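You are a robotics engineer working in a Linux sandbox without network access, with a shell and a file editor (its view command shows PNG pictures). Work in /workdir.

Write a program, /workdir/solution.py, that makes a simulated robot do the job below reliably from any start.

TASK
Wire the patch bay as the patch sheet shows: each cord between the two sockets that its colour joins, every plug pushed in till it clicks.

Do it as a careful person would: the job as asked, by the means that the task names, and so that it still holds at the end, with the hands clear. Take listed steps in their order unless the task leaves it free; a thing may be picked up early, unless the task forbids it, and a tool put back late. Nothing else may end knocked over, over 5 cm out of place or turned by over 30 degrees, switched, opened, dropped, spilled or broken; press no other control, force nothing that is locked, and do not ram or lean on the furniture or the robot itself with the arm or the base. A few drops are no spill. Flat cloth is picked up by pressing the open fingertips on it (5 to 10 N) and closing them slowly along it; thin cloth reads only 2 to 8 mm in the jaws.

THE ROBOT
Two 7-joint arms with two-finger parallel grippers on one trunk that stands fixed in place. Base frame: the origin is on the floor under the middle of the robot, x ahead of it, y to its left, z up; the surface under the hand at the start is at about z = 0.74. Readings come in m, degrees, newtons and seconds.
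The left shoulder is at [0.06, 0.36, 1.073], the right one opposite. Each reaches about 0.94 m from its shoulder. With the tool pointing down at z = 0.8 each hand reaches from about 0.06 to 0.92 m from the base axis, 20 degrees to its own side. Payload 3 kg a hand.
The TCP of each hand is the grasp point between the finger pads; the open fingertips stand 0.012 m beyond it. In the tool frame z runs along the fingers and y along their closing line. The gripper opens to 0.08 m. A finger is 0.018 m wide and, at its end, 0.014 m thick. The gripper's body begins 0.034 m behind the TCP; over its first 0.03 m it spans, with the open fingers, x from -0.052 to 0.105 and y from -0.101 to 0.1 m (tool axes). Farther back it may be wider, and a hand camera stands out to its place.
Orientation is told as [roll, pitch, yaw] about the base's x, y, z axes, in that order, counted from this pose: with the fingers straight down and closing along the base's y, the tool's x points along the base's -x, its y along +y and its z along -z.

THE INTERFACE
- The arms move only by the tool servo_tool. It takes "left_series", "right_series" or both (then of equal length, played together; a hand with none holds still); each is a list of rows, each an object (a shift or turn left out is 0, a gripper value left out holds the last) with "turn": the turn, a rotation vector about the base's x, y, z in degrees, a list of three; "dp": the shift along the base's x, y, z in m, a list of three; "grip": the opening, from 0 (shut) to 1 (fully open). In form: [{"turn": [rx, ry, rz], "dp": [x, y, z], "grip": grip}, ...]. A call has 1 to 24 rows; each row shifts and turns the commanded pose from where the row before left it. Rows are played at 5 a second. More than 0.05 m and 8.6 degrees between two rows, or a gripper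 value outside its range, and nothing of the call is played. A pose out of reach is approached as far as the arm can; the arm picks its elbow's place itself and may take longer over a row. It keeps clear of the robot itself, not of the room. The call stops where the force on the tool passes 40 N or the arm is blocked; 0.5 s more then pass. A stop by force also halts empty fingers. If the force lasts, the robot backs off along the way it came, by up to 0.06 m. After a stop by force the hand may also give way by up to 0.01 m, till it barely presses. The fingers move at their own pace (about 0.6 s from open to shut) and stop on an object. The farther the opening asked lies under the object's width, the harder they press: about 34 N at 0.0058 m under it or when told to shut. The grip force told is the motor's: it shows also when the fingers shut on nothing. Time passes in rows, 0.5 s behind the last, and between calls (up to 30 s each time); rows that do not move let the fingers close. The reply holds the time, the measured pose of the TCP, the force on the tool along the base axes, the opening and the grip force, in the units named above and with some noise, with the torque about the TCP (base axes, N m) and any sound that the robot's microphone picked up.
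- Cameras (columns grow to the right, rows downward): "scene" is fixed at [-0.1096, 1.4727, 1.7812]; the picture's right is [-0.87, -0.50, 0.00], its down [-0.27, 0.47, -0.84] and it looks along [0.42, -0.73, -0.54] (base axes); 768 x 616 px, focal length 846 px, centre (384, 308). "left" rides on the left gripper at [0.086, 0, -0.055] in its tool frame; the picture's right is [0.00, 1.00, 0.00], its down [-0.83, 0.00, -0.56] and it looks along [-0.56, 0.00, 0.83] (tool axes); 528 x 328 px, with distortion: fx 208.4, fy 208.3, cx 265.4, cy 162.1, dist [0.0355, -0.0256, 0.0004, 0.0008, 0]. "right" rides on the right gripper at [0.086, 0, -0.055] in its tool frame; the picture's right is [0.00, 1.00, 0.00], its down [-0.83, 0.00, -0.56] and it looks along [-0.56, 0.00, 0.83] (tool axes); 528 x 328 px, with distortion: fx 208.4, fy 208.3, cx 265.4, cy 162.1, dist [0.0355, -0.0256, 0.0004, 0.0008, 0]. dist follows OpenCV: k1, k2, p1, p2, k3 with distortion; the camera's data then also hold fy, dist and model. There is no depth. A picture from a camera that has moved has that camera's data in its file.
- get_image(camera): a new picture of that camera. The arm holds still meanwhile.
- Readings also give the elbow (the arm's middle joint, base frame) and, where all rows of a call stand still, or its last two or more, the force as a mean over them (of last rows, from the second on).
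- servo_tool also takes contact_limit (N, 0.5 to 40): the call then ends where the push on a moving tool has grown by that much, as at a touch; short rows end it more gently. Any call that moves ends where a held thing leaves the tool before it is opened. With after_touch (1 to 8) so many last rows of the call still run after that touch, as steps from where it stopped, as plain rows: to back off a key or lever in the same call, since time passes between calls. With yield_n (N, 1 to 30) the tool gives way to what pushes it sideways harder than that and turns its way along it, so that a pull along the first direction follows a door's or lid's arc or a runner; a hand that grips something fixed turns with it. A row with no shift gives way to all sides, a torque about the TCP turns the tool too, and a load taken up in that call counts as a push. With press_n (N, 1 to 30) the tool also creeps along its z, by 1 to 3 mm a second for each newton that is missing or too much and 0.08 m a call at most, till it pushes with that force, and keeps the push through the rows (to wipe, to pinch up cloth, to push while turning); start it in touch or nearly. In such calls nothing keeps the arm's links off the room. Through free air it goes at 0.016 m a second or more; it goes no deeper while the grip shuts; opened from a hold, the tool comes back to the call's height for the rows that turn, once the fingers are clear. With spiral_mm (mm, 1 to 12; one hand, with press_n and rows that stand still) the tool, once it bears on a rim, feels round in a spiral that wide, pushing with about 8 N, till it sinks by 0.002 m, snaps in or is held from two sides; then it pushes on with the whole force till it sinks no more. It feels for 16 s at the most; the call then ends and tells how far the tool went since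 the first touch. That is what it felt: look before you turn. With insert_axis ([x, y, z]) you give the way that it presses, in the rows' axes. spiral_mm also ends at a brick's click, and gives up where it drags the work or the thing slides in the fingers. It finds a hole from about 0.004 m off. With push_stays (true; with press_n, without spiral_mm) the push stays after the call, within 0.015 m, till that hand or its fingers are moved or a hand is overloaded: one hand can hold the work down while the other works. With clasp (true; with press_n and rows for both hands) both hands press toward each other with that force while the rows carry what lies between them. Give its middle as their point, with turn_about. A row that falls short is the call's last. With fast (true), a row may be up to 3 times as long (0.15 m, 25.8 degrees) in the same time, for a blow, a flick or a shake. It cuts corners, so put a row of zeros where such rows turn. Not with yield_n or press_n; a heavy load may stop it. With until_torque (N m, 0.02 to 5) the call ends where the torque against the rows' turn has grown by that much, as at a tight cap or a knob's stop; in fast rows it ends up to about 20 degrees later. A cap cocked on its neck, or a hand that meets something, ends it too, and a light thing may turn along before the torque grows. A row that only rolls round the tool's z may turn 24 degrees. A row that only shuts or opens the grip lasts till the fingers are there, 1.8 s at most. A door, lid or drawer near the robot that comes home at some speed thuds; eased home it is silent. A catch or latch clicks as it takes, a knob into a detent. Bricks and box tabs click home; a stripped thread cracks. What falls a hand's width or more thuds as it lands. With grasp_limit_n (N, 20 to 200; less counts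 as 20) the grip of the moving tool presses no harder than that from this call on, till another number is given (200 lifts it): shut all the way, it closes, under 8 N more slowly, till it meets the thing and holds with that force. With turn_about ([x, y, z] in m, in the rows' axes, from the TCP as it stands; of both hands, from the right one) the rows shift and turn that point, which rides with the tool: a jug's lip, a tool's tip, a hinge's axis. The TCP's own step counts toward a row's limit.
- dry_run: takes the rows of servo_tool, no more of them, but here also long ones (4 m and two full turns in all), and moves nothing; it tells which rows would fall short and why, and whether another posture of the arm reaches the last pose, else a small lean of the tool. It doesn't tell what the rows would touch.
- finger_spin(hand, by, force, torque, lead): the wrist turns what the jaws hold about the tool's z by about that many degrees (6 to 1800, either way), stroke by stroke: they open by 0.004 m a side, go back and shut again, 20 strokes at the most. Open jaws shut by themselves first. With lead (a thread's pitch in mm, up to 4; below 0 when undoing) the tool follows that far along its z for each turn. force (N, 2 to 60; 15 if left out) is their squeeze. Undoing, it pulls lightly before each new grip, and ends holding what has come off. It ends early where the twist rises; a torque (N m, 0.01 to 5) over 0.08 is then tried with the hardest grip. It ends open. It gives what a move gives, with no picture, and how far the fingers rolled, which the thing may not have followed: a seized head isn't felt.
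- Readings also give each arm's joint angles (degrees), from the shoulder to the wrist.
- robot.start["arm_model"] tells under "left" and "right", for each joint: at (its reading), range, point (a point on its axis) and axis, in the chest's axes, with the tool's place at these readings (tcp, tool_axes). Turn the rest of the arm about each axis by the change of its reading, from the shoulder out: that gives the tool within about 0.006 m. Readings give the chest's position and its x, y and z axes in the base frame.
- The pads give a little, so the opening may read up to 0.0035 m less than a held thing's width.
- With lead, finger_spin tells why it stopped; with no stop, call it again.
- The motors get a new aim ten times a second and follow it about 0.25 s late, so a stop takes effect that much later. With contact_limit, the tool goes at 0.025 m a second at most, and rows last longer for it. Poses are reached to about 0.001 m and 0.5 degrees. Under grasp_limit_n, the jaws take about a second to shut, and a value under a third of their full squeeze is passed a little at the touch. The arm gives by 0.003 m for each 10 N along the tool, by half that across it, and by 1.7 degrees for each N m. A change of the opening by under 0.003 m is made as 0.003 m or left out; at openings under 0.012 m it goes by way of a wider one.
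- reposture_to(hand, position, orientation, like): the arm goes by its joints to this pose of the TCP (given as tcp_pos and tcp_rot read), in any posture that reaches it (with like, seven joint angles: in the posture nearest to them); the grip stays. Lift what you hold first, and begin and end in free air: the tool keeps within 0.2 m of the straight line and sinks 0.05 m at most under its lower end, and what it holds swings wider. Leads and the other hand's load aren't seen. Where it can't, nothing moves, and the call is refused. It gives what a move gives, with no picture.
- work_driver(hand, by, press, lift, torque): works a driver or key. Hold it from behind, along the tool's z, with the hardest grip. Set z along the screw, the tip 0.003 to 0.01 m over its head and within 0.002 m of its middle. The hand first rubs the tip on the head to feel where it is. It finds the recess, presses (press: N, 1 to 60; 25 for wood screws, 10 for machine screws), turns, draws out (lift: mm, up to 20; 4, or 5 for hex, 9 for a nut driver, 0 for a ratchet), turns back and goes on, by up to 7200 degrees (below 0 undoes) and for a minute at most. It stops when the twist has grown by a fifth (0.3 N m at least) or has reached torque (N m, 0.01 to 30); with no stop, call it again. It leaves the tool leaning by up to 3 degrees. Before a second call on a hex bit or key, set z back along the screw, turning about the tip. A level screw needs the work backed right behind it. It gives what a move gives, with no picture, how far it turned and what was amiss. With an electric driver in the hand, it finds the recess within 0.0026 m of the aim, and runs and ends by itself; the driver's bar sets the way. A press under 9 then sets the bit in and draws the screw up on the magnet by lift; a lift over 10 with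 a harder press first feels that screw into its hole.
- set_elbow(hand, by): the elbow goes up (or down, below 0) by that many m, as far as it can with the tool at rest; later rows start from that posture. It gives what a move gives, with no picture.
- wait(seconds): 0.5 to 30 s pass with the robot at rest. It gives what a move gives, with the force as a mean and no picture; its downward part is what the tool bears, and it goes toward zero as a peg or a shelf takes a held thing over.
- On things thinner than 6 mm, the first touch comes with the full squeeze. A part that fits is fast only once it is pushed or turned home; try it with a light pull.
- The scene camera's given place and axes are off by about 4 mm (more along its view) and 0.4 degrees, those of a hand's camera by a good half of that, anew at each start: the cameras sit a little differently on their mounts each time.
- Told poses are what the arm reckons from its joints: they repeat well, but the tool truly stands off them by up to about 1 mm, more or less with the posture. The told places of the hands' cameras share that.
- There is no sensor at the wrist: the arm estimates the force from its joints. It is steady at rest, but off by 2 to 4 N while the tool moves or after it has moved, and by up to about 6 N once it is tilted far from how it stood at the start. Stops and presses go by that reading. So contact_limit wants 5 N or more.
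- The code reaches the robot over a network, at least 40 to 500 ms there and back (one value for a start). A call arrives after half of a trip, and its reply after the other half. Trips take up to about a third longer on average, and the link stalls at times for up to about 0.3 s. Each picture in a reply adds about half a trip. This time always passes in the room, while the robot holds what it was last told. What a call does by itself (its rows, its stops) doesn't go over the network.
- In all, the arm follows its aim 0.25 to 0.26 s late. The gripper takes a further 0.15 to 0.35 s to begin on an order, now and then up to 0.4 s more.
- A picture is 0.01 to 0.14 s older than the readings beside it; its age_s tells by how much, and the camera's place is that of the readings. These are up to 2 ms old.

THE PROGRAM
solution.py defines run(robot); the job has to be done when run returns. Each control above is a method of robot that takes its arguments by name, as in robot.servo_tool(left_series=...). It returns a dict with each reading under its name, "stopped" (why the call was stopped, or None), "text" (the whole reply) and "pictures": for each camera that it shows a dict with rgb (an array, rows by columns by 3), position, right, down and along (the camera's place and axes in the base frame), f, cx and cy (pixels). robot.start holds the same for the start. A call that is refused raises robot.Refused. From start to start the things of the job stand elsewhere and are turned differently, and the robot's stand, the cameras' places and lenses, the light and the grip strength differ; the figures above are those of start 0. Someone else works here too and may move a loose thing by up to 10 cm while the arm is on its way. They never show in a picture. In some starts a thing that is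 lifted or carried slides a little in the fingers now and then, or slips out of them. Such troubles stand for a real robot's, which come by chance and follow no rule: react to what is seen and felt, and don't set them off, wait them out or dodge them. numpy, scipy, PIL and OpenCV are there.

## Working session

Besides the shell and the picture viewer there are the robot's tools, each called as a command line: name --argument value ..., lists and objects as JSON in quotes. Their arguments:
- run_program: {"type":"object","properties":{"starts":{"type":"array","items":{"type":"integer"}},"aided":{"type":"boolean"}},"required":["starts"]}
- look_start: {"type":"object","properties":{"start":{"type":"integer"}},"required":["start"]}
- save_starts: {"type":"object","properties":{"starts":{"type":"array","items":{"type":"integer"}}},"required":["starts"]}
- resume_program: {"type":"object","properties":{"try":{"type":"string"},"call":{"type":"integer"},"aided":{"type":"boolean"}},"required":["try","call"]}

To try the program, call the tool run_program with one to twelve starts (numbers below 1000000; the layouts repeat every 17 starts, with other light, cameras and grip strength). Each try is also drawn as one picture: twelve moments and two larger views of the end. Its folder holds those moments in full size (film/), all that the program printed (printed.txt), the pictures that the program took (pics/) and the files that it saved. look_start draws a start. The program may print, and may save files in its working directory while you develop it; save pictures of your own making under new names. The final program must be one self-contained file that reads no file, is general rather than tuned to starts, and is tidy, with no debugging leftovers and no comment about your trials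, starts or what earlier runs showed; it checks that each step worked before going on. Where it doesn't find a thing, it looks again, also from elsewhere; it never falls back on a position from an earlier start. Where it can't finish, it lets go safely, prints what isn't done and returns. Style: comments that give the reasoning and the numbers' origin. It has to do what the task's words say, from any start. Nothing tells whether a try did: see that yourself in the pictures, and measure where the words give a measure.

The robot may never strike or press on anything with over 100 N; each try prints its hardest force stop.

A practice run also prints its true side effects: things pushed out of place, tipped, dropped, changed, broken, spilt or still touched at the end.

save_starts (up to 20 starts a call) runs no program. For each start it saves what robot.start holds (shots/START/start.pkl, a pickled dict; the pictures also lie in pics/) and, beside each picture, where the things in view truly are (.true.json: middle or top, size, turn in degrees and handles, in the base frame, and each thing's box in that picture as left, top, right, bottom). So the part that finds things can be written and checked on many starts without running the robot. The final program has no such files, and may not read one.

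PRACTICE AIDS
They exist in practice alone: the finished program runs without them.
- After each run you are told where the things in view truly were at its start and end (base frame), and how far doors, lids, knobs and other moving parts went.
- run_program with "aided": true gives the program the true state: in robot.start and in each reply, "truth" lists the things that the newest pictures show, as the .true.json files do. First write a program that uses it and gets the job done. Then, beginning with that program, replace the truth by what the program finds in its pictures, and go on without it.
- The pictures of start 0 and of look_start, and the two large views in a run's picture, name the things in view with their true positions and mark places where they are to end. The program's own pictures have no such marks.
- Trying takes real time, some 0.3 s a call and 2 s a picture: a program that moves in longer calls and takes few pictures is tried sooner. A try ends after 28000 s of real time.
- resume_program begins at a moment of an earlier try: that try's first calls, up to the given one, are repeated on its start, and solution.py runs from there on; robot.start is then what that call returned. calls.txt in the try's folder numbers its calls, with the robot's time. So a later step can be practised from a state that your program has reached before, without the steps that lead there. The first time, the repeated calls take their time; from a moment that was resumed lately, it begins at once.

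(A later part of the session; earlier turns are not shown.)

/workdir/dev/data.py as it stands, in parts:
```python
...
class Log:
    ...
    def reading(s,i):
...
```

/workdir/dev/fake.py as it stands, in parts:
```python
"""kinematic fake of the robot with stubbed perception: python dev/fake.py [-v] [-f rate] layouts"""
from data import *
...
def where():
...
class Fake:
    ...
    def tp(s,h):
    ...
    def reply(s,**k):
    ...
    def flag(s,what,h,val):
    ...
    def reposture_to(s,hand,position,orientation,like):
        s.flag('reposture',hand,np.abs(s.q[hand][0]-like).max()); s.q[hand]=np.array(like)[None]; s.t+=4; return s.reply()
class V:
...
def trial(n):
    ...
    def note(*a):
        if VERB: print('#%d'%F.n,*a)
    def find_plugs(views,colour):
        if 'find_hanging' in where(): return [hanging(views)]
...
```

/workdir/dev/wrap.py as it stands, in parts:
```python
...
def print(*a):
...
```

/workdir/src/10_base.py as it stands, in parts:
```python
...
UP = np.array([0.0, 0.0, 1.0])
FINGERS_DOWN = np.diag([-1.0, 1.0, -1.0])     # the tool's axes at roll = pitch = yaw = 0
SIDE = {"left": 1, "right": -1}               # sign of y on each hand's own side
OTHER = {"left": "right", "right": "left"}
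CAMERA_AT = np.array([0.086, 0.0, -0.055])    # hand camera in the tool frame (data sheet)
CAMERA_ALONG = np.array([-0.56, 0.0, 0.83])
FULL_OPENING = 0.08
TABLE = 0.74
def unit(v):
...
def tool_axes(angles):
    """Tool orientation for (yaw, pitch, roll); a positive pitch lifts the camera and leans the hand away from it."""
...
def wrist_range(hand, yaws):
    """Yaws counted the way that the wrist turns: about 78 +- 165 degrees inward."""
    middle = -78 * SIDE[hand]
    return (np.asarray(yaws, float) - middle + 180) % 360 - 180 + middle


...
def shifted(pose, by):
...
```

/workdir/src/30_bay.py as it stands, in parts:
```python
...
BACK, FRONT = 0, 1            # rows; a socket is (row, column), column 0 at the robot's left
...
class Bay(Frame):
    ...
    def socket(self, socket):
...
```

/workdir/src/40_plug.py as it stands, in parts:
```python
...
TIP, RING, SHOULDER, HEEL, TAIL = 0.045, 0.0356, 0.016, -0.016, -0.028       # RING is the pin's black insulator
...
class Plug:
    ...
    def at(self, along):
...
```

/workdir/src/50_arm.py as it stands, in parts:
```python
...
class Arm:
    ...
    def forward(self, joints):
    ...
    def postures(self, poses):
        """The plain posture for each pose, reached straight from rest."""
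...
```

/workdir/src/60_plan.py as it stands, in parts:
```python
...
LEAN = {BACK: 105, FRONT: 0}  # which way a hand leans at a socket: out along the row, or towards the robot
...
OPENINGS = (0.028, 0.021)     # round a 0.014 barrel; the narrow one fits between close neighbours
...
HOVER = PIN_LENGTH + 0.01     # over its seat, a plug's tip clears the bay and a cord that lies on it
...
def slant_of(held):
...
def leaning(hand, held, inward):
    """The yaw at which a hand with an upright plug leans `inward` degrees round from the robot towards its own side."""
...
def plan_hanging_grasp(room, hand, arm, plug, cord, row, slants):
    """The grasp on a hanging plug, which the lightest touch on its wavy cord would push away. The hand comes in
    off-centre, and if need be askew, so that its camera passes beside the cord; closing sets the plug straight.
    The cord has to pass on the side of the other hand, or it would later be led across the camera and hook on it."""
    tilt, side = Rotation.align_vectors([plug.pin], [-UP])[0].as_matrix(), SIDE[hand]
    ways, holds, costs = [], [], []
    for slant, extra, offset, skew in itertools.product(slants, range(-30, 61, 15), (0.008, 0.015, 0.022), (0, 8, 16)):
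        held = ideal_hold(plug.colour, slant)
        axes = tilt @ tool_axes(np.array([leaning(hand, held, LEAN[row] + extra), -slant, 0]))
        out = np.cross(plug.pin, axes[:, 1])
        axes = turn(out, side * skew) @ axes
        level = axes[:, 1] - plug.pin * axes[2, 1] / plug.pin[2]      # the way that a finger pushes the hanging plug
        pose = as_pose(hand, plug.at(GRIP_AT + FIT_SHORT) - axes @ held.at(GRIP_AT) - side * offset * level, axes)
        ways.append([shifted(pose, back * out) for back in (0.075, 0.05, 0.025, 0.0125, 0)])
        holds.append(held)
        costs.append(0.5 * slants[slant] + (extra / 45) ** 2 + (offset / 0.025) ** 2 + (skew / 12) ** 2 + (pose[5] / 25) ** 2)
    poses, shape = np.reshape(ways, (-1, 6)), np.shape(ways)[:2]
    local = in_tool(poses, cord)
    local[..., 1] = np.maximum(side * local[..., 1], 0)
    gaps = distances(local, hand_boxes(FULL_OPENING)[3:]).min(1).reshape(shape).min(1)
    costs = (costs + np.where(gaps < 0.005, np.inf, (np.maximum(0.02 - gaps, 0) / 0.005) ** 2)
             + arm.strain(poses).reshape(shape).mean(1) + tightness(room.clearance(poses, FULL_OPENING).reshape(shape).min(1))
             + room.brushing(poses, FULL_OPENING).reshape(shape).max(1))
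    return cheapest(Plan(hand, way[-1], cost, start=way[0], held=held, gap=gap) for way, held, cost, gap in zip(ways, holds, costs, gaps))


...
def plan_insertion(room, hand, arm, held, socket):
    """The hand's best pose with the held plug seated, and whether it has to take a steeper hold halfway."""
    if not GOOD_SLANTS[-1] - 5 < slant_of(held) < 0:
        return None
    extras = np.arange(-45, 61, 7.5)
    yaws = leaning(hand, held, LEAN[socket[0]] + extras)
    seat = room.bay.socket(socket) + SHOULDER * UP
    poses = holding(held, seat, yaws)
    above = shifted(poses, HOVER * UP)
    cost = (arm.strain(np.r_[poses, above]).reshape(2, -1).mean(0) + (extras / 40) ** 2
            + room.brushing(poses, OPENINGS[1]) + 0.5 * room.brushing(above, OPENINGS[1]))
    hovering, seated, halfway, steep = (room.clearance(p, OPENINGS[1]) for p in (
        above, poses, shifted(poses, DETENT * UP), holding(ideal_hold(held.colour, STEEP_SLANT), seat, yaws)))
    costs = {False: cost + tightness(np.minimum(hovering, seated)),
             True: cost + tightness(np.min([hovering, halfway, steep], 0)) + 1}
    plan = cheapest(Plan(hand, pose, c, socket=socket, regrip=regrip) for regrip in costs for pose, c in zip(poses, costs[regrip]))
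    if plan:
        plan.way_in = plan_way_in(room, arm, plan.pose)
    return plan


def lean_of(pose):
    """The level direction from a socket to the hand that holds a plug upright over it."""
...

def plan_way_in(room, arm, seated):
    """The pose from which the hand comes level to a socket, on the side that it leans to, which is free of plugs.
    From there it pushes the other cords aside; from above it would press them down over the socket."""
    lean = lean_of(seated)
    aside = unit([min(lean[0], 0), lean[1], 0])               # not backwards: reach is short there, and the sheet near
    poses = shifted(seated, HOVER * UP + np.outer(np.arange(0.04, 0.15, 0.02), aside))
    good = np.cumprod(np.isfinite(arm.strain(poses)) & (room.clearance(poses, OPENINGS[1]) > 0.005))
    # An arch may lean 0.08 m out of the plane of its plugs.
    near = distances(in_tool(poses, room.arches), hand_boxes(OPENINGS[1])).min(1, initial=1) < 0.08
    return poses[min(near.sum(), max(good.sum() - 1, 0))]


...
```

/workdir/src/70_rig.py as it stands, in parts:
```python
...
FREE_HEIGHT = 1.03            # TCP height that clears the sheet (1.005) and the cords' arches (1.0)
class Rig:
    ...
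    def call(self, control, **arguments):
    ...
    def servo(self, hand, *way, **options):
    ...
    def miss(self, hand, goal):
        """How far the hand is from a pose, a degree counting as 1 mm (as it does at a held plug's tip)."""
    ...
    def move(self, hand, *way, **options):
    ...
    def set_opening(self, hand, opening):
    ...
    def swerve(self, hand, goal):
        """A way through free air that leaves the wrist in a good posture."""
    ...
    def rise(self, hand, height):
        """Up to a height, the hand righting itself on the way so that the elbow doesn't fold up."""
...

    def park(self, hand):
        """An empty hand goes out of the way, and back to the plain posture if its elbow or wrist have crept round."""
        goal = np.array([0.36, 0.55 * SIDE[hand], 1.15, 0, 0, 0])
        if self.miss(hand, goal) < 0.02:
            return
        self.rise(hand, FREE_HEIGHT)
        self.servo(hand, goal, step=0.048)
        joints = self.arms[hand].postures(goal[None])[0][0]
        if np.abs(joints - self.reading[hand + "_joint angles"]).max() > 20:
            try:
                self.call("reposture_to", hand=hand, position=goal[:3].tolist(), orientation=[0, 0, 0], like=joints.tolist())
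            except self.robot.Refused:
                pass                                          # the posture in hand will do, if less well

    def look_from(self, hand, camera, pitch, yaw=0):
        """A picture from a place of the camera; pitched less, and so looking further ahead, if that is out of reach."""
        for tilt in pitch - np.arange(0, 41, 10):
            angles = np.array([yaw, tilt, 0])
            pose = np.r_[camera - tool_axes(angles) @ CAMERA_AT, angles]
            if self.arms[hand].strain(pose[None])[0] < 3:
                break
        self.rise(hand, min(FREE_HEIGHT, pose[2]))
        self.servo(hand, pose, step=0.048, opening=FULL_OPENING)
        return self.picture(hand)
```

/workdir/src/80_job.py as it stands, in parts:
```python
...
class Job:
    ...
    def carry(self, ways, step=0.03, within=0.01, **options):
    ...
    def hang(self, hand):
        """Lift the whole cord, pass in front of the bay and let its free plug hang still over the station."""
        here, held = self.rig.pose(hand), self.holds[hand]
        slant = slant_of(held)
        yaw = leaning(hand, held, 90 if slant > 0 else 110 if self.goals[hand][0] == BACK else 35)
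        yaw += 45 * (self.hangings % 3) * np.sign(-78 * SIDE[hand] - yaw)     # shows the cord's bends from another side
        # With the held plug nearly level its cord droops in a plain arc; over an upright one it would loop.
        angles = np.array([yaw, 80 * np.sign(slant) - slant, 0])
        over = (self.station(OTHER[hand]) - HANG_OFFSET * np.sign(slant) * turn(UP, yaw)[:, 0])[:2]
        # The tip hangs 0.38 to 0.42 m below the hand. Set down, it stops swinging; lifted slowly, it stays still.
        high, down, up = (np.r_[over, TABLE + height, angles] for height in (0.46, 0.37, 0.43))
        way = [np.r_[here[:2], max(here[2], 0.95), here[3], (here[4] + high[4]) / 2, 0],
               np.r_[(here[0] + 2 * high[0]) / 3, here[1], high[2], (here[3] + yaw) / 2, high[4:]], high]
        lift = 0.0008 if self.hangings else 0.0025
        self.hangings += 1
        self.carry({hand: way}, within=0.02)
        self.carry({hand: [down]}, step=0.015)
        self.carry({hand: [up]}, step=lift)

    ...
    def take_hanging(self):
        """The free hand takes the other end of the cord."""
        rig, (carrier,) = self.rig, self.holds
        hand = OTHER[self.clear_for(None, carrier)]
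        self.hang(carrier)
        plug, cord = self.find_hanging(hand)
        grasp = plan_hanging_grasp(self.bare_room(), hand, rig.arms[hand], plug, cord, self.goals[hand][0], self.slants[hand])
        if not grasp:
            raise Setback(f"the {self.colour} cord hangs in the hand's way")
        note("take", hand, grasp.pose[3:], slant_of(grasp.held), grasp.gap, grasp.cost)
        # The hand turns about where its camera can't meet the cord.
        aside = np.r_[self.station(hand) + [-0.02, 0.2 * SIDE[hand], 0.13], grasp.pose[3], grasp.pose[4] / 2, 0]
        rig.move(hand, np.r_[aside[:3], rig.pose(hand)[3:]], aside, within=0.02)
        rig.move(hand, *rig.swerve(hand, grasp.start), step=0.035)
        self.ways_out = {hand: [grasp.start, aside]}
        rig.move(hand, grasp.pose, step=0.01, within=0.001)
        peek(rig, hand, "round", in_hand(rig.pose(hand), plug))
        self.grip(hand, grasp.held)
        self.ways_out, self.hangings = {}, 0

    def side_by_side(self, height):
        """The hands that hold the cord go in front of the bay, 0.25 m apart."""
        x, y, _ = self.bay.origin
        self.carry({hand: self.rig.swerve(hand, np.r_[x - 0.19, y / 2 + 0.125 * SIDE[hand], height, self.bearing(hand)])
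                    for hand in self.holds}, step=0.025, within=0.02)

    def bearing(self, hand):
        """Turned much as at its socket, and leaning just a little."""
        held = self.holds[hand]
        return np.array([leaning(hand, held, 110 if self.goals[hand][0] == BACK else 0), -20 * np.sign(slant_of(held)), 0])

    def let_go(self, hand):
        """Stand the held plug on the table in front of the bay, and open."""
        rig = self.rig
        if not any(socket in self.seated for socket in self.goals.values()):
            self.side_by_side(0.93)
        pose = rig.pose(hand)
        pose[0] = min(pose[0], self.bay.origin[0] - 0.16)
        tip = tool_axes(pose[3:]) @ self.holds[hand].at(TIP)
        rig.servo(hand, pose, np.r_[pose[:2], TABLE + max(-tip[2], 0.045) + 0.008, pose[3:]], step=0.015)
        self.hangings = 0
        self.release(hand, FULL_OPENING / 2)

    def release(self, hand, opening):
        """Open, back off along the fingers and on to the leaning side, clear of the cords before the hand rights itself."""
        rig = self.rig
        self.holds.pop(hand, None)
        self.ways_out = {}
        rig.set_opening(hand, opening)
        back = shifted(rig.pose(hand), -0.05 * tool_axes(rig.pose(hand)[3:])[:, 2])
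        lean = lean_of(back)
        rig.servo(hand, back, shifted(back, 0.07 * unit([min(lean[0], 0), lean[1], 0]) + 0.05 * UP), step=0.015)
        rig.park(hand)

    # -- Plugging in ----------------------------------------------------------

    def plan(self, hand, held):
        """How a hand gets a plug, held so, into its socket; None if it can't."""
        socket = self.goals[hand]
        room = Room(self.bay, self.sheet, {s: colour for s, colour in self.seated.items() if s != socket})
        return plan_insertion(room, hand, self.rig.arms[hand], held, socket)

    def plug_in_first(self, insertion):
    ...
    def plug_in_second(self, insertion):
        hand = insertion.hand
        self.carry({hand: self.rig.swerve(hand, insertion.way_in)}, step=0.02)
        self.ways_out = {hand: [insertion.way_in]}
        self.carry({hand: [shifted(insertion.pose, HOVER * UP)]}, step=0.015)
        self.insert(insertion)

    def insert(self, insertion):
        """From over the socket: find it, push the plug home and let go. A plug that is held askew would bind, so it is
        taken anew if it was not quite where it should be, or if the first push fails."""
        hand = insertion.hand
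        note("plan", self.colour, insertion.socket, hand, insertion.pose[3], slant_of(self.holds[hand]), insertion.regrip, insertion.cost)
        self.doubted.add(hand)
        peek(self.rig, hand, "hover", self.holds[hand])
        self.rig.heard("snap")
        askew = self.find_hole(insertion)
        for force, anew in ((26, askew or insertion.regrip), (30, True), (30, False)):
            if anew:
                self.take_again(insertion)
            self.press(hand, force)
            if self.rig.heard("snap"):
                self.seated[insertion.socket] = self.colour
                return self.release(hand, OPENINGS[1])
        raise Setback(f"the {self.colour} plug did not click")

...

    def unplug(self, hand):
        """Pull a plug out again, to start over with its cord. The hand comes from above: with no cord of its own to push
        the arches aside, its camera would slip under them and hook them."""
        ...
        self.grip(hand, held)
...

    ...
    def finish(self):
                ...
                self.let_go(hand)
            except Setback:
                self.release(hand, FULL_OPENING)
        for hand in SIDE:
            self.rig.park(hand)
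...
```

```bash
cd /workdir && python - <<'E'
p='src/70_rig.py'; s=open(p).read()
a=s.index("    def park(self, hand):"); b=s.index("    def look_from(")
s=s[:a]+'''    def straighten(self, hand, swing):
        """Elbow and wrist creep round as the arm moves. Go back to the plain posture, which all plans count on, unless the
        tool would swing out by more than `swing` on the way."""
        arm, pose, joints = self.arms[hand], self.pose(hand), self.reading[hand + "_joint angles"]
        (plain,), _, (miss,) = arm.postures(pose[None])
        tcps = arm.forward(np.linspace(joints, plain, 9))[2]
        note("straighten", hand, np.abs(plain - joints).max(), np.linalg.norm(tcps - pose[:3], axis=1).max())
        if miss < 0.003 and np.abs(plain - joints).max() > 20 and np.linalg.norm(tcps - pose[:3], axis=1).max() < swing:
            try:
                self.call("reposture_to", hand=hand, position=pose[:3].tolist(), orientation=pose[:2:-1].tolist(), like=plain.tolist())
            except self.robot.Refused:
                pass                                          # the posture in hand will do, if less well

    def park(self, hand):
        """An empty hand goes out of the way."""
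        goal = np.array([0.36, 0.55 * SIDE[hand], 1.15, 0, 0, 0])
        if self.miss(hand, goal) > 0.02:
            self.rise(hand, FREE_HEIGHT)
            self.servo(hand, goal, step=0.048)
            self.straighten(hand, np.inf)

'''+s[b:]
open(p,'w').write(s)
p='src/80_job.py'; s=open(p).read()
s=s.replace("""        way = [np.r_[here[:2], max(here[2], 0.95), here[3], (here[4] + high[4]) / 2, 0],
               np.r_[(here[0] + 2 * high[0]) / 3, here[1], high[2], (here[3] + yaw) / 2, high[4:]], high]
""","""        y = SIDE[hand] * max(SIDE[hand] * here[1], -0.08)                     # high up, the other side is out of reach
        way = [np.r_[here[0], (2 * here[1] + y) / 3, max(here[2], 0.95), (3 * here[3] + yaw) / 4, (here[4] + high[4]) / 2, 0],
               np.r_[(here[0] + 2 * high[0]) / 3, y, high[2], (here[3] + 2 * yaw) / 3, high[4:]], high]
""")
s=s.replace("""        rig.move(hand, np.r_[aside[:3], rig.pose(hand)[3:]], aside, within=0.02)
""","""        rig.move(hand, np.r_[aside[:3], rig.pose(hand)[3], 0, 0], aside, within=0.02)
        rig.straighten(hand, 0.05)
""")
s=s.replace("""                    for hand in self.holds}, step=0.025, within=0.02)
""","""                    for hand in self.holds}, step=0.025, within=0.02)
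        for hand in self.holds:
            self.rig.straighten(hand, 0.05)
""")
s=s.replace("""        hand = insertion.hand
        self.carry({hand: self.rig.swerve(hand, insertion.way_in)}, step=0.02)
""","""        hand = insertion.hand
        self.rig.straighten(hand, 0.05)
        self.carry({hand: self.rig.swerve(hand, insertion.way_in)}, step=0.02)
""")
open(p,'w').write(s)
p='dev/fake.py'; s=open(p).read()
s=s.replace("""        s.flag('reposture',hand,np.abs(s.q[hand][0]-like).max()); s.q[hand]=np.array(like)[None]; s.t+=4; return s.reply()""",
"""        s.q[hand]=np.array(like)[None]; s.t+=2.5; r=s.reply()
        assert np.abs(Rotation.from_euler('xyz',orientation,degrees=True).as_matrix()@FINGERS_DOWN-s.tp(hand)[1]).max()<.02
        return r""")
s=s.replace("""        if VERB: print('#%d'%F.n,*a)""","""        if VERB: print('#%d'%F.n,*a)
        elif a[0]=='straighten' and a[3]>.05 and 'park' not in where(): F.flag('swing',a[1],a[3])""")
open(p,'w').write(s)
E
cat > dev/fall.sh <<'E'
#!/bin/bash
cd /workdir; export OMP_NUM_THREADS=1
(timeout 570 python dev/fake.py "$@" 0 1 2 3 4 5 6 7 8 > /tmp/a.txt 2>&1 & timeout 570 python dev/fake.py "$@" 9 10 11 12 13 14 15 16 > /tmp/b.txt 2>&1; wait); cat /tmp/a.txt /tmp/b.txt > /tmp/ab.txt
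E
bash dev/fall.sh; grep -vE "insert/.* q6|All cords|hangs in" /tmp/ab.txt | cut -c1-150 | head -120
```

```text
== 0: calls 273 sim 739 cpu 11
      white l take_hanging/hang q7 -209.000 107 [0.58 0.53 1.11] [-195   -9    0] [ -37    3   21  108   -6   77 -209]
      white l take_hanging/hang miss 0.076 107 [0.5  0.53 1.2 ] [-188   -6   -1] [ -33  -13   12  113   -2   84 -209]
      orange r take_hanging/hang q7 115.296 231 [ 0.54 -0.05  1.11] [-70 -14   0] [-10   7  49 107 -19  75 115]
== 1: calls 320 sim 890 cpu 13
      white l take_hanging/hang q7 -209.000 132 [0.56 0.54 1.07] [-196  -16    0] [ -28    5   11  110  -10   79 -209]
      white l take_hanging/hang miss 0.072 132 [0.48 0.54 1.2 ] [-189  -14   -3] [ -23  -13    4  112   -9   91 -209]
      orange r finish/park miss 0.012 318 [ 0.59 -0.18  1.08] [16 -9  0] [-56 -12  72 124  14  51  -7]
== 2: calls 274 sim 741 cpu 11
      white l take_hanging/hang q7 -209.000 106 [0.37 0.41 1.2 ] [-208  -14    0] [   2  -37   -4  132   -9   97 -209]
      yellow r take_hanging/hang q7 -209.000 147 [ 0.52 -0.39  1.11] [208 -16   0] [ -20   -9   18  121   -5   82 -209]
      yellow r take_hanging/hang miss 0.030 147 [ 0.45 -0.39  1.2 ] [205 -14   1] [ -13  -24   11  122   -4   93 -209]
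      red r take_hanging miss 0.104 197 [ 0.44 -0.13  0.87] [187  39 -12] [  31    5   -1  145 -164   11    2]
      red r take_hanging q5 -164.000 197 [ 0.44 -0.14  0.87] [199  37  -3] [  46    6  -18  144 -164    7   -7]
== 3: calls 294 sim 799 cpu 11
      yellow l take_hanging q7 -209.000 168 [0.49 0.14 0.87] [-240   23    0] [ -42   20   59  152  -18    2 -209]
      yellow l take_hanging miss 0.041 169 [0.51 0.07 0.85] [-253   33   13] [ -48   59   66  133  -48   22 -209]
      yellow l plug_in_first/side_by_side q6 -25.384 172 [ 0.55 -0.05  0.85] [-209   41   15] [  20   35   16  130  -13  -25 -171]
      yellow l plug_in_first/side_by_side hands 10.393 172 [0.53 0.04 0.98] [-81  29   6] [105  69 -87 103  40  84 -74]
      yellow l plug_in_first/side_by_side/straighten swing 0.232 175 [0.52 0.1  1.07] [70 20  0] [ 101   69 -108  118   78  108   51]
      red r take_hanging q6 -26.417 213 [ 0.54 -0.2   0.87] [175  37   0] [ 89  44 -75 146 -54 -26 -85]
      red r take_hanging/straighten swing 0.125 214 [ 0.54 -0.2   0.87] [175  37   0] [ 89  44 -75 146 -54 -26 -85]
      red r plug_in_first/side_by_side miss 0.026 217 [ 0.53 -0.15  1.05] [175  24   1] [ 164   16 -138  143   -5   29 -143]
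      red r plug_in_first/side_by_side/straighten swing 0.137 219 [ 0.52 -0.15  1.07] [180  20   0] [ 164   19 -139  141    7   36 -159]
      red r plug_in_first miss 0.031 219 [0.57 0.06 1.07] [178  20   0] [ 164  -27 -113  105  -48   59 -108]
      red r plug_in_second/straighten swing 0.220 231 [ 0.55 -0.    0.96] [180  20   0] [ 151  -35 -108  120  -66   50  -99]
== 4: calls 268 sim 729 cpu 11
== 5: calls 273 sim 738 cpu 11
      yellow r take_hanging/hang q7 -205.954 147 [ 0.43 -0.41  1.2 ] [207 -14   0] [  10  -27  -10  124  -11   95 -206]
== 6: calls 276 sim 735 cpu 11
      yellow r take_hanging/hang q7 -209.000 150 [ 0.54 -0.49  1.06] [197  -9   0] [ -22   -5    8  124   -4   68 -209]
      yellow r take_hanging/hang miss 0.049 150 [ 0.44 -0.49  1.2 ] [196  -6   1] [  -7  -26   -8  125   -7   86 -209]
      orange r examine/look_from miss 0.011 272 [0.52 0.   1.05] [ -4 -10   0] [-28  12  70 118 -23  53  59]
== 7: calls 285 sim 772 cpu 12
      white l take_hanging/hang q7 -209.000 120 [0.42 0.53 1.12] [-195  -16   -1] [  -6  -21  -13  132  -14   82 -209]
      white l take_hanging/hang miss 0.033 120 [0.39 0.53 1.2 ] [-196  -14   -1] [   2  -29  -18  126  -17   94 -209]
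== 8: calls 290 sim 783 cpu 11
      green l take_hanging/hang q7 116.976 43 [0.54 0.05 1.11] [ 70 -22   0] [ 25   6  15 105 -23  78 117]
      yellow r take_hanging/hang q7 -208.743 163 [ 0.44 -0.53  1.2 ] [191 -14   0] [ -11  -19   -8  118  -10   93 -209]
      red l take_hanging/hang q7 115.292 209 [0.54 0.05 1.11] [ 70 -14   0] [-11   7  50 107 -19  75 115]
== 9: calls 287 sim 777 cpu 11
== 10: calls 304 sim 827 cpu 12
      blue r pick q6 -14.306 64 [ 0.57 -0.32  0.76] [ -7 -20   0] [ 21  35 -22 139 -34 -14  47]
      blue r pick/grip/set_opening q6 -14.306 65 [ 0.57 -0.32  0.76] [ -7 -20   0] [ 21  35 -22 139 -34 -14  47]
      blue r take_hanging/hang miss 0.012 67 [ 0.57 -0.32  0.98] [ 22 -26   0] [-62 -13  69 146  54  21 -60]
      white l take_hanging/hang q7 -209.000 126 [0.5  0.44 1.12] [-203  -16    0] [ -10  -11    3  121   -7   83 -209]
      white l take_hanging/hang miss 0.024 126 [0.46 0.44 1.2 ] [-202  -14   -1] [  -7  -19    0  119   -8   92 -209]
== 11: calls 275 sim 735 cpu 11
      blue r plug_in_first/insert/release touch -0.001 87 [ 0.66 -0.12  0.84] [-67  58   0] [-5 47 17 93 47 68 47]
      white l take_hanging/hang q7 -204.533 107 [0.41 0.44 1.2 ] [-199  -14    0] [   0  -29   -7  126   -9   95 -205]
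      yellow r pick q7 -205.328 144 [ 0.4  -0.43  0.76] [190 -24   0] [  28   25  -31  148   13   35 -205]
      yellow r pick/grip/set_opening q7 -205.328 145 [ 0.4  -0.43  0.76] [190 -24   0] [  28   25  -31  148   13   35 -205]
== 12: calls 272 sim 738 cpu 11
      green l pick q7 -207.422 21 [0.45 0.37 0.76] [-205  -24    0] [  33   28  -28  140    8   38 -207]
      green l pick/grip/set_opening q7 -207.422 22 [0.45 0.37 0.76] [-205  -24    0] [  33   28  -28  140    8   38 -207]
      white l take_hanging/hang q7 -209.000 108 [0.5  0.57 1.13] [-185   -8    0] [ -34   -8    9  118   -3   78 -209]
      white l take_hanging/hang miss 0.059 108 [0.44 0.57 1.2 ] [-182   -6   -1] [ -27  -19    0  119   -4   85 -209]
== 13: calls 289 sim 791 cpu 11
      green l take_hanging/find_hanging q4 171.339 29 [0.36 0.12 0.94] [-55 -25   0] [ 50 -19  -5 171  39   4 -48]
      blue l let_go q6 -20.229 79 [0.42 0.2  0.79] [  0 -20   0] [-106  -26  130  162  -31  -20   61]
      blue l let_go/release/set_opening q6 -20.229 80 [0.42 0.2  0.79] [  0 -20   0] [-106  -26  130  162  -31  -20   61]
      blue l let_go/release q6 -18.124 81 [0.42 0.2  0.8 ] [  0 -20   0] [-103  -23  126  163  -30  -18   59]
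      blue l let_go/release q4 174.000 81 [0.37 0.2  0.87] [  0 -20   0] [-32 -14  59 174 -27  -5  55]
      blue l let_go/release miss 0.077 81 [0.37 0.17 0.94] [  0 -25  -3] [ 10 -23  21 174 -24   5  55]
      blue l let_go/release/park/rise q4 172.226 82 [0.37 0.17 0.96] [  0 -23  -3] [ 22 -28  10 172 -20  15  50]
      blue r take_hanging/hang q7 119.000 86 [ 0.49 -0.03  1.16] [-69 -22   0] [ 17   2  28 104 -21  85 119]
      blue r take_hanging/hang miss 0.014 86 [ 0.49 -0.03  1.11] [-67 -22  -1] [ 18   3  28 109 -22  79 119]
      blue r plug_in_first/side_by_side q7 117.397 95 [ 0.48 -0.03  1.16] [-70 -19   0] [ 17   0  27 105 -17  83 117]
      white l take_hanging/hang q7 -209.000 123 [0.53 0.58 1.02] [-193  -17   -1] [ -38    6   16  116  -13   73 -209]
      white l take_hanging/hang miss 0.106 123 [0.42 0.58 1.2 ] [-185  -13   -5] [ -20  -19   -6  118  -12   89 -209]
      orange r take_hanging/hang q7 118.463 248 [ 0.49 -0.03  1.11] [-70 -14   0] [-35   2  78 111 -16  74 118]
== 14: calls 303 sim 817 cpu 12
== 15: calls 302 sim 811 cpu 12
      white l take_hanging/hang q7 -205.540 135 [0.37 0.47 1.2 ] [-198  -14    0] [   2  -34  -12  130  -13   97 -206]
      yellow r take_hanging/hang q7 -209.000 176 [ 0.43 -0.44  1.12] [207 -15   0] [   6  -24  -12  133  -13   84 -209]
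      yellow r take_hanging/hang miss 0.013 176 [ 0.4  -0.44  1.2 ] [207 -14   1] [   9  -31  -13  128  -14   95 -209]
== 16: calls 291 sim 787 cpu 12
      white l pick/travel q7 -209.000 115 [0.52 0.4  1.03] [-216  -24   -2] [ -19    0   20  124  -15   76 -209]
      white l pick/travel miss 0.020 115 [0.52 0.4  1.03] [-216  -24   -2] [ -19    0   20  124  -15   76 -209]
      white l take_hanging/hang q7 -209.000 120 [0.52 0.4  0.95] [-218  -19    0] [ -22    4   21  131  -15   61 -209]
      white l take_hanging/hang miss 0.050 120 [0.47 0.4  1.12] [-208  -15   -3] [ -12  -19   10  130   -7   81 -209]
      yellow r take_hanging/hang q7 -209.000 163 [ 0.51 -0.43  1.1 ] [203  -8   0] [ -10  -13    2  127   -4   72 -209]
      yellow r take_hanging/hang miss 0.026 163 [ 0.46 -0.43  1.2 ] [203  -6   0] [  -3  -24   -4  124   -5   86 -209]
```

```bash
cd /workdir && python - <<'E'
p='src/10_base.py'; s=open(p).read()
s=s.replace('''    """Yaws counted the way that the wrist turns: about 78 +- 165 degrees inward."""
    middle = -78 * SIDE[hand]
    return (np.asarray(yaws, float) - middle + 180) % 360 - 180 + middle
''','''    """Yaws counted the way that the wrist turns."""
    return (np.asarray(yaws, float) - MID_YAW[hand] + 180) % 360 - 180 + MID_YAW[hand]
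''').replace('''CAMERA_AT =''','''MID_YAW = {"left": -78, "right": 78}          # the wrists turn about 165 degrees either way from here
CAMERA_AT =''')
open(p,'w').write(s)
p='src/60_plan.py'; s=open(p).read()
s=s.replace('''        axes = tilt @ tool_axes(np.array([leaning(hand, held, LEAN[row] + extra), -slant, 0]))
''','''        yaw = leaning(hand, held, LEAN[row]) - side * extra
        axes = tilt @ tool_axes(np.array([yaw, -slant, 0]))
''').replace('''        ways.append([shifted(pose, back''','''        if abs(pose[3] - yaw) > 90:
            continue                                          # past the wrist's end, and so a full turn away
        ways.append([shifted(pose, back''')
s=s.replace('''    extras = np.arange(-45, 61, 7.5)
    yaws = leaning(hand, held, LEAN[socket[0]] + extras)
''','''    extras = np.arange(-22.5 if socket[0] == BACK else -45, 61, 7.5)
    yaws = leaning(hand, held, LEAN[socket[0]] + extras)
''')
open(p,'w').write(s)
p='src/80_job.py'; s=open(p).read()
s=s.replace("90 if slant > 0 else 110 if self.goals[hand][0] == BACK else 35","90 if slant > 0 else 120 if self.goals[hand][0] == BACK else 35")
s=s.replace("np.sign(-78 * SIDE[hand] - yaw)","np.sign(MID_YAW[hand] - yaw)")
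s=s.replace("""        way = [np.r_[here[0], (2 * here[1] + y) / 3, max(here[2], 0.95), (3 * here[3] + yaw) / 4, (here[4] + high[4]) / 2, 0],
               np.r_[(here[0] + 2 * high[0]) / 3, y, high[2], (here[3] + 2 * yaw) / 3, high[4:]], high]
""","""        easy = np.clip([here[3], yaw], MID_YAW[hand] - 100, MID_YAW[hand] + 100)
        way = [np.r_[here[0], (2 * here[1] + y) / 3, max(here[2], 0.95), easy[0], (here[4] + high[4]) / 2, 0],
               np.r_[(here[0] + 2 * high[0]) / 3, y, high[2], easy.mean(), high[4:]], high]
""")
s=s.replace("""0.13], grasp.pose[3], grasp.pose[4] / 2, 0]""","""0.13], grasp.pose[3], 10, 0]""")
s=s.replace("leaning(hand, held, 110 if self.goals[hand][0] == BACK else 0)","leaning(hand, held, 120 if self.goals[hand][0] == BACK else 0)")
a=s.index("    def let_go(self, hand):"); b=s.index("    # -- Plugging in")
s=s[:a]+'''    def let_go(self, hand):
        """Stand the held plug on the table in front of the bay, and open."""
        rig = self.rig
        if not any(socket in self.seated for socket in self.goals.values()):
            self.side_by_side(0.93)
        pose = rig.pose(hand)
        pose[0] = min(pose[0], self.bay.origin[0] - 0.16)
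        tip = tool_axes(pose[3:]) @ self.holds.pop(hand).at(TIP)
        rig.servo(hand, pose, np.r_[pose[:2], TABLE + max(-tip[2], 0.025) + 0.008, pose[3:]], step=0.015)
        rig.set_opening(hand, FULL_OPENING / 2)
        rig.park(hand)
        self.hangings = 0

'''+s[b:]
s=s.replace("                return self.release(hand, OPENINGS[1])\n","                return self.release(hand)\n")
s=s.replace('''    def unplug(self, hand):''','''    def release(self, hand):
        """Open, back off along the fingers and on to the leaning side, clear of the cords before the hand rights itself."""
        rig, pose = self.rig, self.rig.pose(hand)
        del self.holds[hand]
        self.ways_out = {}
        rig.set_opening(hand, OPENINGS[1])
        back = shifted(pose, -0.03 * tool_axes(pose[3:])[:, 2])
        rig.servo(hand, back, shifted(back, 0.09 * free_side(pose) + 0.055 * UP), step=0.015)
        rig.park(hand)

    def unplug(self, hand):''')
s=s.replace("""            except Setback:
                self.release(hand, FULL_OPENING)
""","""            except Setback:
                self.rig.set_opening(hand, FULL_OPENING)
""")
open(p,'w').write(s)
p='src/60_plan.py'; s=open(p).read()
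s=s.replace('''    lean = lean_of(seated)
    aside = unit([min(lean[0], 0), lean[1], 0])               # not backwards: reach is short there, and the sheet near
    poses = shifted(seated, HOVER * UP + np.outer(np.arange(0.04, 0.15, 0.02), aside))
''','''    poses = shifted(seated, HOVER * UP + np.outer(np.arange(0.04, 0.15, 0.02), free_side(seated)))
''').replace('''def plan_way_in(''','''def free_side(pose):
    """That direction, but never backwards: reach is short there, and the sheet near."""
    return unit(np.minimum(lean_of(pose), [0, 1, 0]))


def plan_way_in(''')
open(p,'w').write(s)
E
bash dev/fall.sh; grep -vE "insert/.* q6|All cords|hangs in" /tmp/ab.txt | cut -c1-150 | head -120
```

```text
== 0: calls 276 sim 750 cpu 10
== 1: calls 311 sim 863 cpu 12
== 2: calls 275 sim 745 cpu 10
== 3: calls 296 sim 818 cpu 11
== 4: calls 270 sim 735 cpu 10
== 5: calls 275 sim 746 cpu 10
== 6: calls 279 sim 745 cpu 10
== 7: calls 287 sim 781 cpu 11
== 8: calls 289 sim 788 cpu 10
      green r let_go q7 117.094 37 [ 0.47 -0.17  0.77] [  0 -20   0] [  -4   26   20  139 -107   13  117]
      green r let_go/set_opening q7 117.094 38 [ 0.47 -0.17  0.77] [  0 -20   0] [  -4   26   20  139 -107   13  117]
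      green l plug_in_first q7 115.487 52 [ 0.69 -0.03  1.07] [90 20  0] [ 15  31  18  80   9  61 115]
== 9: calls 279 sim 761 cpu 11
== 10: calls 301 sim 825 cpu 11
      blue r pick q6 -14.147 64 [ 0.57 -0.32  0.76] [ -7 -20   0] [ 20  34 -20 140 -28 -14  41]
      blue r pick/grip/set_opening q6 -14.147 65 [ 0.57 -0.32  0.76] [ -7 -20   0] [ 20  34 -20 140 -28 -14  41]
      orange r finish/park miss 0.025 299 [ 0.58 -0.2   1.08] [16 -9  0] [-54 -14  68 125  17  52 -11]
== 11: calls 274 sim 738 cpu 11
      yellow r pick q7 -204.526 143 [ 0.4  -0.43  0.76] [190 -24   0] [  27   25  -30  148   12   35 -205]
      yellow r pick/grip/set_opening q7 -204.526 144 [ 0.4  -0.43  0.76] [190 -24   0] [  27   25  -30  148   12   35 -205]
== 12: calls 272 sim 741 cpu 10
      green l pick q7 -207.422 21 [0.45 0.37 0.76] [-205  -24    0] [  33   28  -28  140    8   38 -207]
      green l pick/grip/set_opening q7 -207.422 22 [0.45 0.37 0.76] [-205  -24    0] [  33   28  -28  140    8   38 -207]
== 13: calls 285 sim 786 cpu 11
      green l take_hanging/find_hanging q4 171.339 29 [0.36 0.12 0.94] [-55 -25   0] [ 50 -19  -5 171  39   4 -48]
      blue l let_go q6 -24.059 78 [0.42 0.2  0.77] [  0 -20   0] [-109  -32  133  160  -30  -24   62]
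      blue l let_go/set_opening q6 -24.059 79 [0.42 0.2  0.77] [  0 -20   0] [-109  -32  133  160  -30  -24   62]
      blue l let_go/park/rise q6 -16.707 80 [0.42 0.2  0.81] [  0 -19   0] [-105  -22  127  162  -32  -17   60]
      blue l let_go/park/rise miss 0.028 80 [0.42 0.2  0.9 ] [  0 -17   0] [ -8 -11  34 167 -10   7  36]
      blue l take_hanging/find_hanging q4 171.028 86 [0.39 0.23 0.99] [-41 -19   0] [ 27 -35  -8 171   5  26 -26]
      white l take_hanging/hang q7 -207.149 121 [0.42 0.58 1.2 ] [-178  -14    0] [ -33  -16    4  115   -5   93 -207]
== 14: calls 302 sim 823 cpu 11
== 15: calls 299 sim 812 cpu 11
      yellow r pick q7 -204.566 169 [ 0.51 -0.44  0.76] [199 -24   0] [  12   32  -18  128    0   43 -205]
      yellow r pick/grip/set_opening q7 -204.566 170 [ 0.51 -0.44  0.76] [199 -24   0] [  12   32  -18  128    0   43 -205]
== 16: calls 292 sim 792 cpu 11
      white l pick/travel q7 -209.000 114 [0.52 0.4  1.03] [-216  -24   -2] [ -10    0   11  124  -15   76 -209]
      white l pick/travel miss 0.020 114 [0.52 0.4  1.03] [-216  -24   -2] [ -10    0   11  124  -15   76 -209]
```

```bash
cd /workdir && python - <<'E'
p='src/80_job.py'; s=open(p).read()
s=s.replace("""        held = self.holds[hand]
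        return np.array([leaning(hand, held, 120 if self.goals[hand][0] == BACK else 0), -20 * np.sign(slant_of(held)), 0])
""","""        held = self.holds[hand]
        inward = 90 if slant_of(held) > 0 else 120 if self.goals[hand][0] == BACK else 0
        return np.array([leaning(hand, held, inward), -20 * np.sign(slant_of(held)), 0])
""").replace("""        yaw = leaning(hand, held, 90 if slant > 0 else 120 if self.goals[hand][0] == BACK else 35)
""","""        yaw = np.clip(self.bearing(hand)[0], -215, 215)
""") if 0 else s.replace("""        held = self.holds[hand]
        return np.array([leaning(hand, held, 120 if self.goals[hand][0] == BACK else 0), -20 * np.sign(slant_of(held)), 0])
""","""        held = self.holds[hand]
        inward = 90 if slant_of(held) > 0 else 120 if self.goals[hand][0] == BACK else 0
        return np.array([leaning(hand, held, inward), -20 * np.sign(slant_of(held)), 0])
""")
open(p,'w').write(s)
E
bash dev/fall.sh -f 0.12; grep -vE "insert/.* q6|hangs in|Trying again: the .*(missed|slipped|click)|q7 -20|held thing" /tmp/ab.txt | cut -c1-150 | head -150
```

```text
    331 orange All cords are wired.
== 0: calls 331 sim 905 cpu 12
      white l plug_in_first/side_by_side/straighten swing 0.060 140 [0.47 0.18 1.07] [-180   20    0] [ -37  -49   60  147   47   50 -188]
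      white l plug_in_second/straighten swing 0.091 150 [0.5  0.14 0.96] [-180   20    0] [ -53  -39   86  145   57   32 -190]
      white l plug_in_second miss 0.020 150 [ 0.58 -0.06  0.87] [-156   69    5] [ -63  -99  106  112   44   22 -112]
    434 orange All cords are wired.
== 1: calls 434 sim 1225 cpu 16
      white l let_go/side_by_side/straighten swing 0.062 190 [0.47 0.17 0.93] [-180   20    0] [ -48  -30   85  154   54   21 -190]
      white l let_go miss 0.094 190 [0.47 0.17 0.79] [-162   19    6] [ -89  -38  132  142  100   11 -209]
      yellow l take_hanging/find_hanging hands 6.422 304 [0.45 0.11 0.94] [-86 -25   0] [ 49  -4 -18 149  45  28 -95]
      red r take_hanging miss 0.222 349 [0.39 0.01 0.73] [206  46  -4] [ -38   88   59  142 -164   67  -80]
      red r take_hanging q5 -164.000 349 [ 0.48 -0.03  0.8 ] [-86  55  32] [ -59   99   62  131 -164   24 -144]
      red r take_hanging touch -0.020 349 [0.39 0.01 0.73] [206  46  -4] [ -38   88   59  142 -164   67  -80]
      red r take_hanging/grip/set_opening q5 -164.000 355 [0.51 0.08 0.82] [248  79  39] [  21   40   27  128 -164   71  -28]
      red r plug_in_first/side_by_side q5 -159.725 356 [0.51 0.08 0.83] [244  76  36] [  20   37   28  130 -160   67  -30]
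    326 orange All cords are wired.
== 2: calls 326 sim 880 cpu 12
    381 orange All cords are wired.
== 3: calls 381 sim 1045 cpu 14
    305 orange All cords are wired.
== 4: calls 305 sim 829 cpu 11
    321 orange All cords are wired.
== 5: calls 321 sim 883 cpu 13
    365 orange All cords are wired.
== 6: calls 365 sim 1013 cpu 14
      white r take_hanging/find_hanging miss 0.028 171 [ 0.42 -0.05  0.93] [ 95 -27  -1] [116 -13 -78 150  31  20 -86]
    331 orange All cords are wired.
== 7: calls 331 sim 909 cpu 13
    394 orange All cords are wired.
== 8: calls 394 sim 1075 cpu 15
      green l plug_in_first q7 115.457 52 [ 0.69 -0.03  1.07] [90 20  0] [ 15  31  18  80  10  61 115]
    404 orange All cords are wired.
== 9: calls 404 sim 1137 cpu 14
      green l take_hanging/hang q7 115.659 85 [0.5  0.07 1.11] [ 60 -34   0] [ 25  -1  20 116 -33  77 116]
      blue l plug_in_first/side_by_side hands 6.652 174 [ 0.38 -0.02  1.15] [-139    0    0] [ 42 -12   7 121   1  71 -90]
    406 orange All cords are wired.
== 10: calls 406 sim 1121 cpu 15
      blue r pick q6 -15.748 125 [ 0.57 -0.32  0.76] [ -7 -20   0] [ 25  37 -29 135 -58 -16  70]
      blue r pick/grip/set_opening q6 -15.748 126 [ 0.57 -0.32  0.76] [ -7 -20   0] [ 25  37 -29 135 -58 -16  70]
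      blue r recover/set_opening q6 -14.147 66 [ 0.57 -0.32  0.76] [ -7 -20   0] [ 20  34 -20 140 -28 -14  41]
      blue r recover q6 -12.949 67 [ 0.57 -0.32  0.76] [ -7 -20   0] [ 20  32 -19 141 -28 -13  41]
    343 orange All cords are wired.
== 11: calls 343 sim 941 cpu 12
    371 orange All cords are wired.
== 12: calls 371 sim 1025 cpu 13
      orange r take_hanging/straighten swing 0.171 305 [ 0.39 -0.12  0.87] [-94  10   0] [130  48 -88 152  80  55  74]
      orange r plug_in_first/side_by_side/straighten swing 0.164 309 [ 0.42 -0.07  1.07] [-60  20   0] [ 139   37 -117  133   53   80   58]
      orange r let_go/side_by_side/straighten swing 0.051 323 [ 0.42 -0.07  0.93] [-60  20   0] [128  14 -94 142  48  49  58]
      orange r let_go/park/rise miss 0.035 325 [ 0.42 -0.07  0.96] [-60  21   0] [ 140   14 -107  142   45   51   60]
      orange r let_go/park miss 0.030 326 [ 0.37 -0.49  1.14] [-3  3 -2] [ 138   40 -164  144    8   77  -28]
      orange r examine/look_from miss 0.187 367 [0.51 0.07 1.19] [-11 -18  11] [-32  -3  76 108  -7  53  57]
    407 orange All cords are wired.
== 13: calls 407 sim 1136 cpu 15
      green l take_hanging/find_hanging q4 171.444 47 [0.36 0.12 0.94] [-55 -25   0] [ 50 -19  -6 171  38   4 -48]
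      yellow l take_hanging/find_hanging hands 6.367 214 [0.41 0.13 0.94] [-86 -25   0] [ 45 -12 -14 158  44  25 -94]
      red l take_hanging/find_hanging q4 171.715 282 [0.36 0.12 0.94] [-55 -25   0] [ 52 -20  -8 172  35   4 -46]
      red l take_hanging q4 171.109 283 [0.36 0.15 0.92] [-55 -19   0] [ 40 -18  -3 171  28  10 -44]
      orange l take_hanging/find_hanging q4 171.048 362 [0.39 0.23 0.99] [-41 -19   0] [ 28 -35 -10 171   3  26 -25]
    390 orange All cords are wired.
== 14: calls 390 sim 1066 cpu 14
      yellow l take_hanging/find_hanging hands 6.668 262 [0.4  0.03 0.94] [-86 -25   0] [141  18 -98 146  69  36 -99]
      yellow l take_hanging/straighten swing 0.190 264 [0.39 0.14 0.87] [101  10   0] [131  52 -90 154  83  59  77]
      yellow l plug_in_first/side_by_side/straighten swing 0.182 268 [0.42 0.1  1.07] [60 20  0] [ 134   44 -118  134   56   86   52]
    370 orange All cords are wired.
== 15: calls 370 sim 1019 cpu 13
      white l take_hanging/hang miss 0.022 188 [0.42 0.47 0.93] [-164  -19    1] [  92   15 -108  145   16   61 -194]
      white l plug_in_first/side_by_side/straighten swing 0.286 202 [0.42 0.15 1.07] [-180   20    0] [ 144   69 -118  150   59   65 -190]
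      white l plug_in_second/straighten swing 0.248 217 [0.45 0.09 0.96] [-180   20    0] [ 136   65  -95  145   75   53 -189]
      white l plug_in_second miss 0.020 217 [ 0.52 -0.11  0.87] [-158   61    3] [ 124   99  -77  110   52   35 -118]
    328 orange All cords are wired.
== 16: calls 328 sim 907 cpu 13
      white l pick/travel miss 0.020 130 [0.52 0.4  1.03] [-216  -24   -2] [  -7    0    8  124  -15   76 -209]
```

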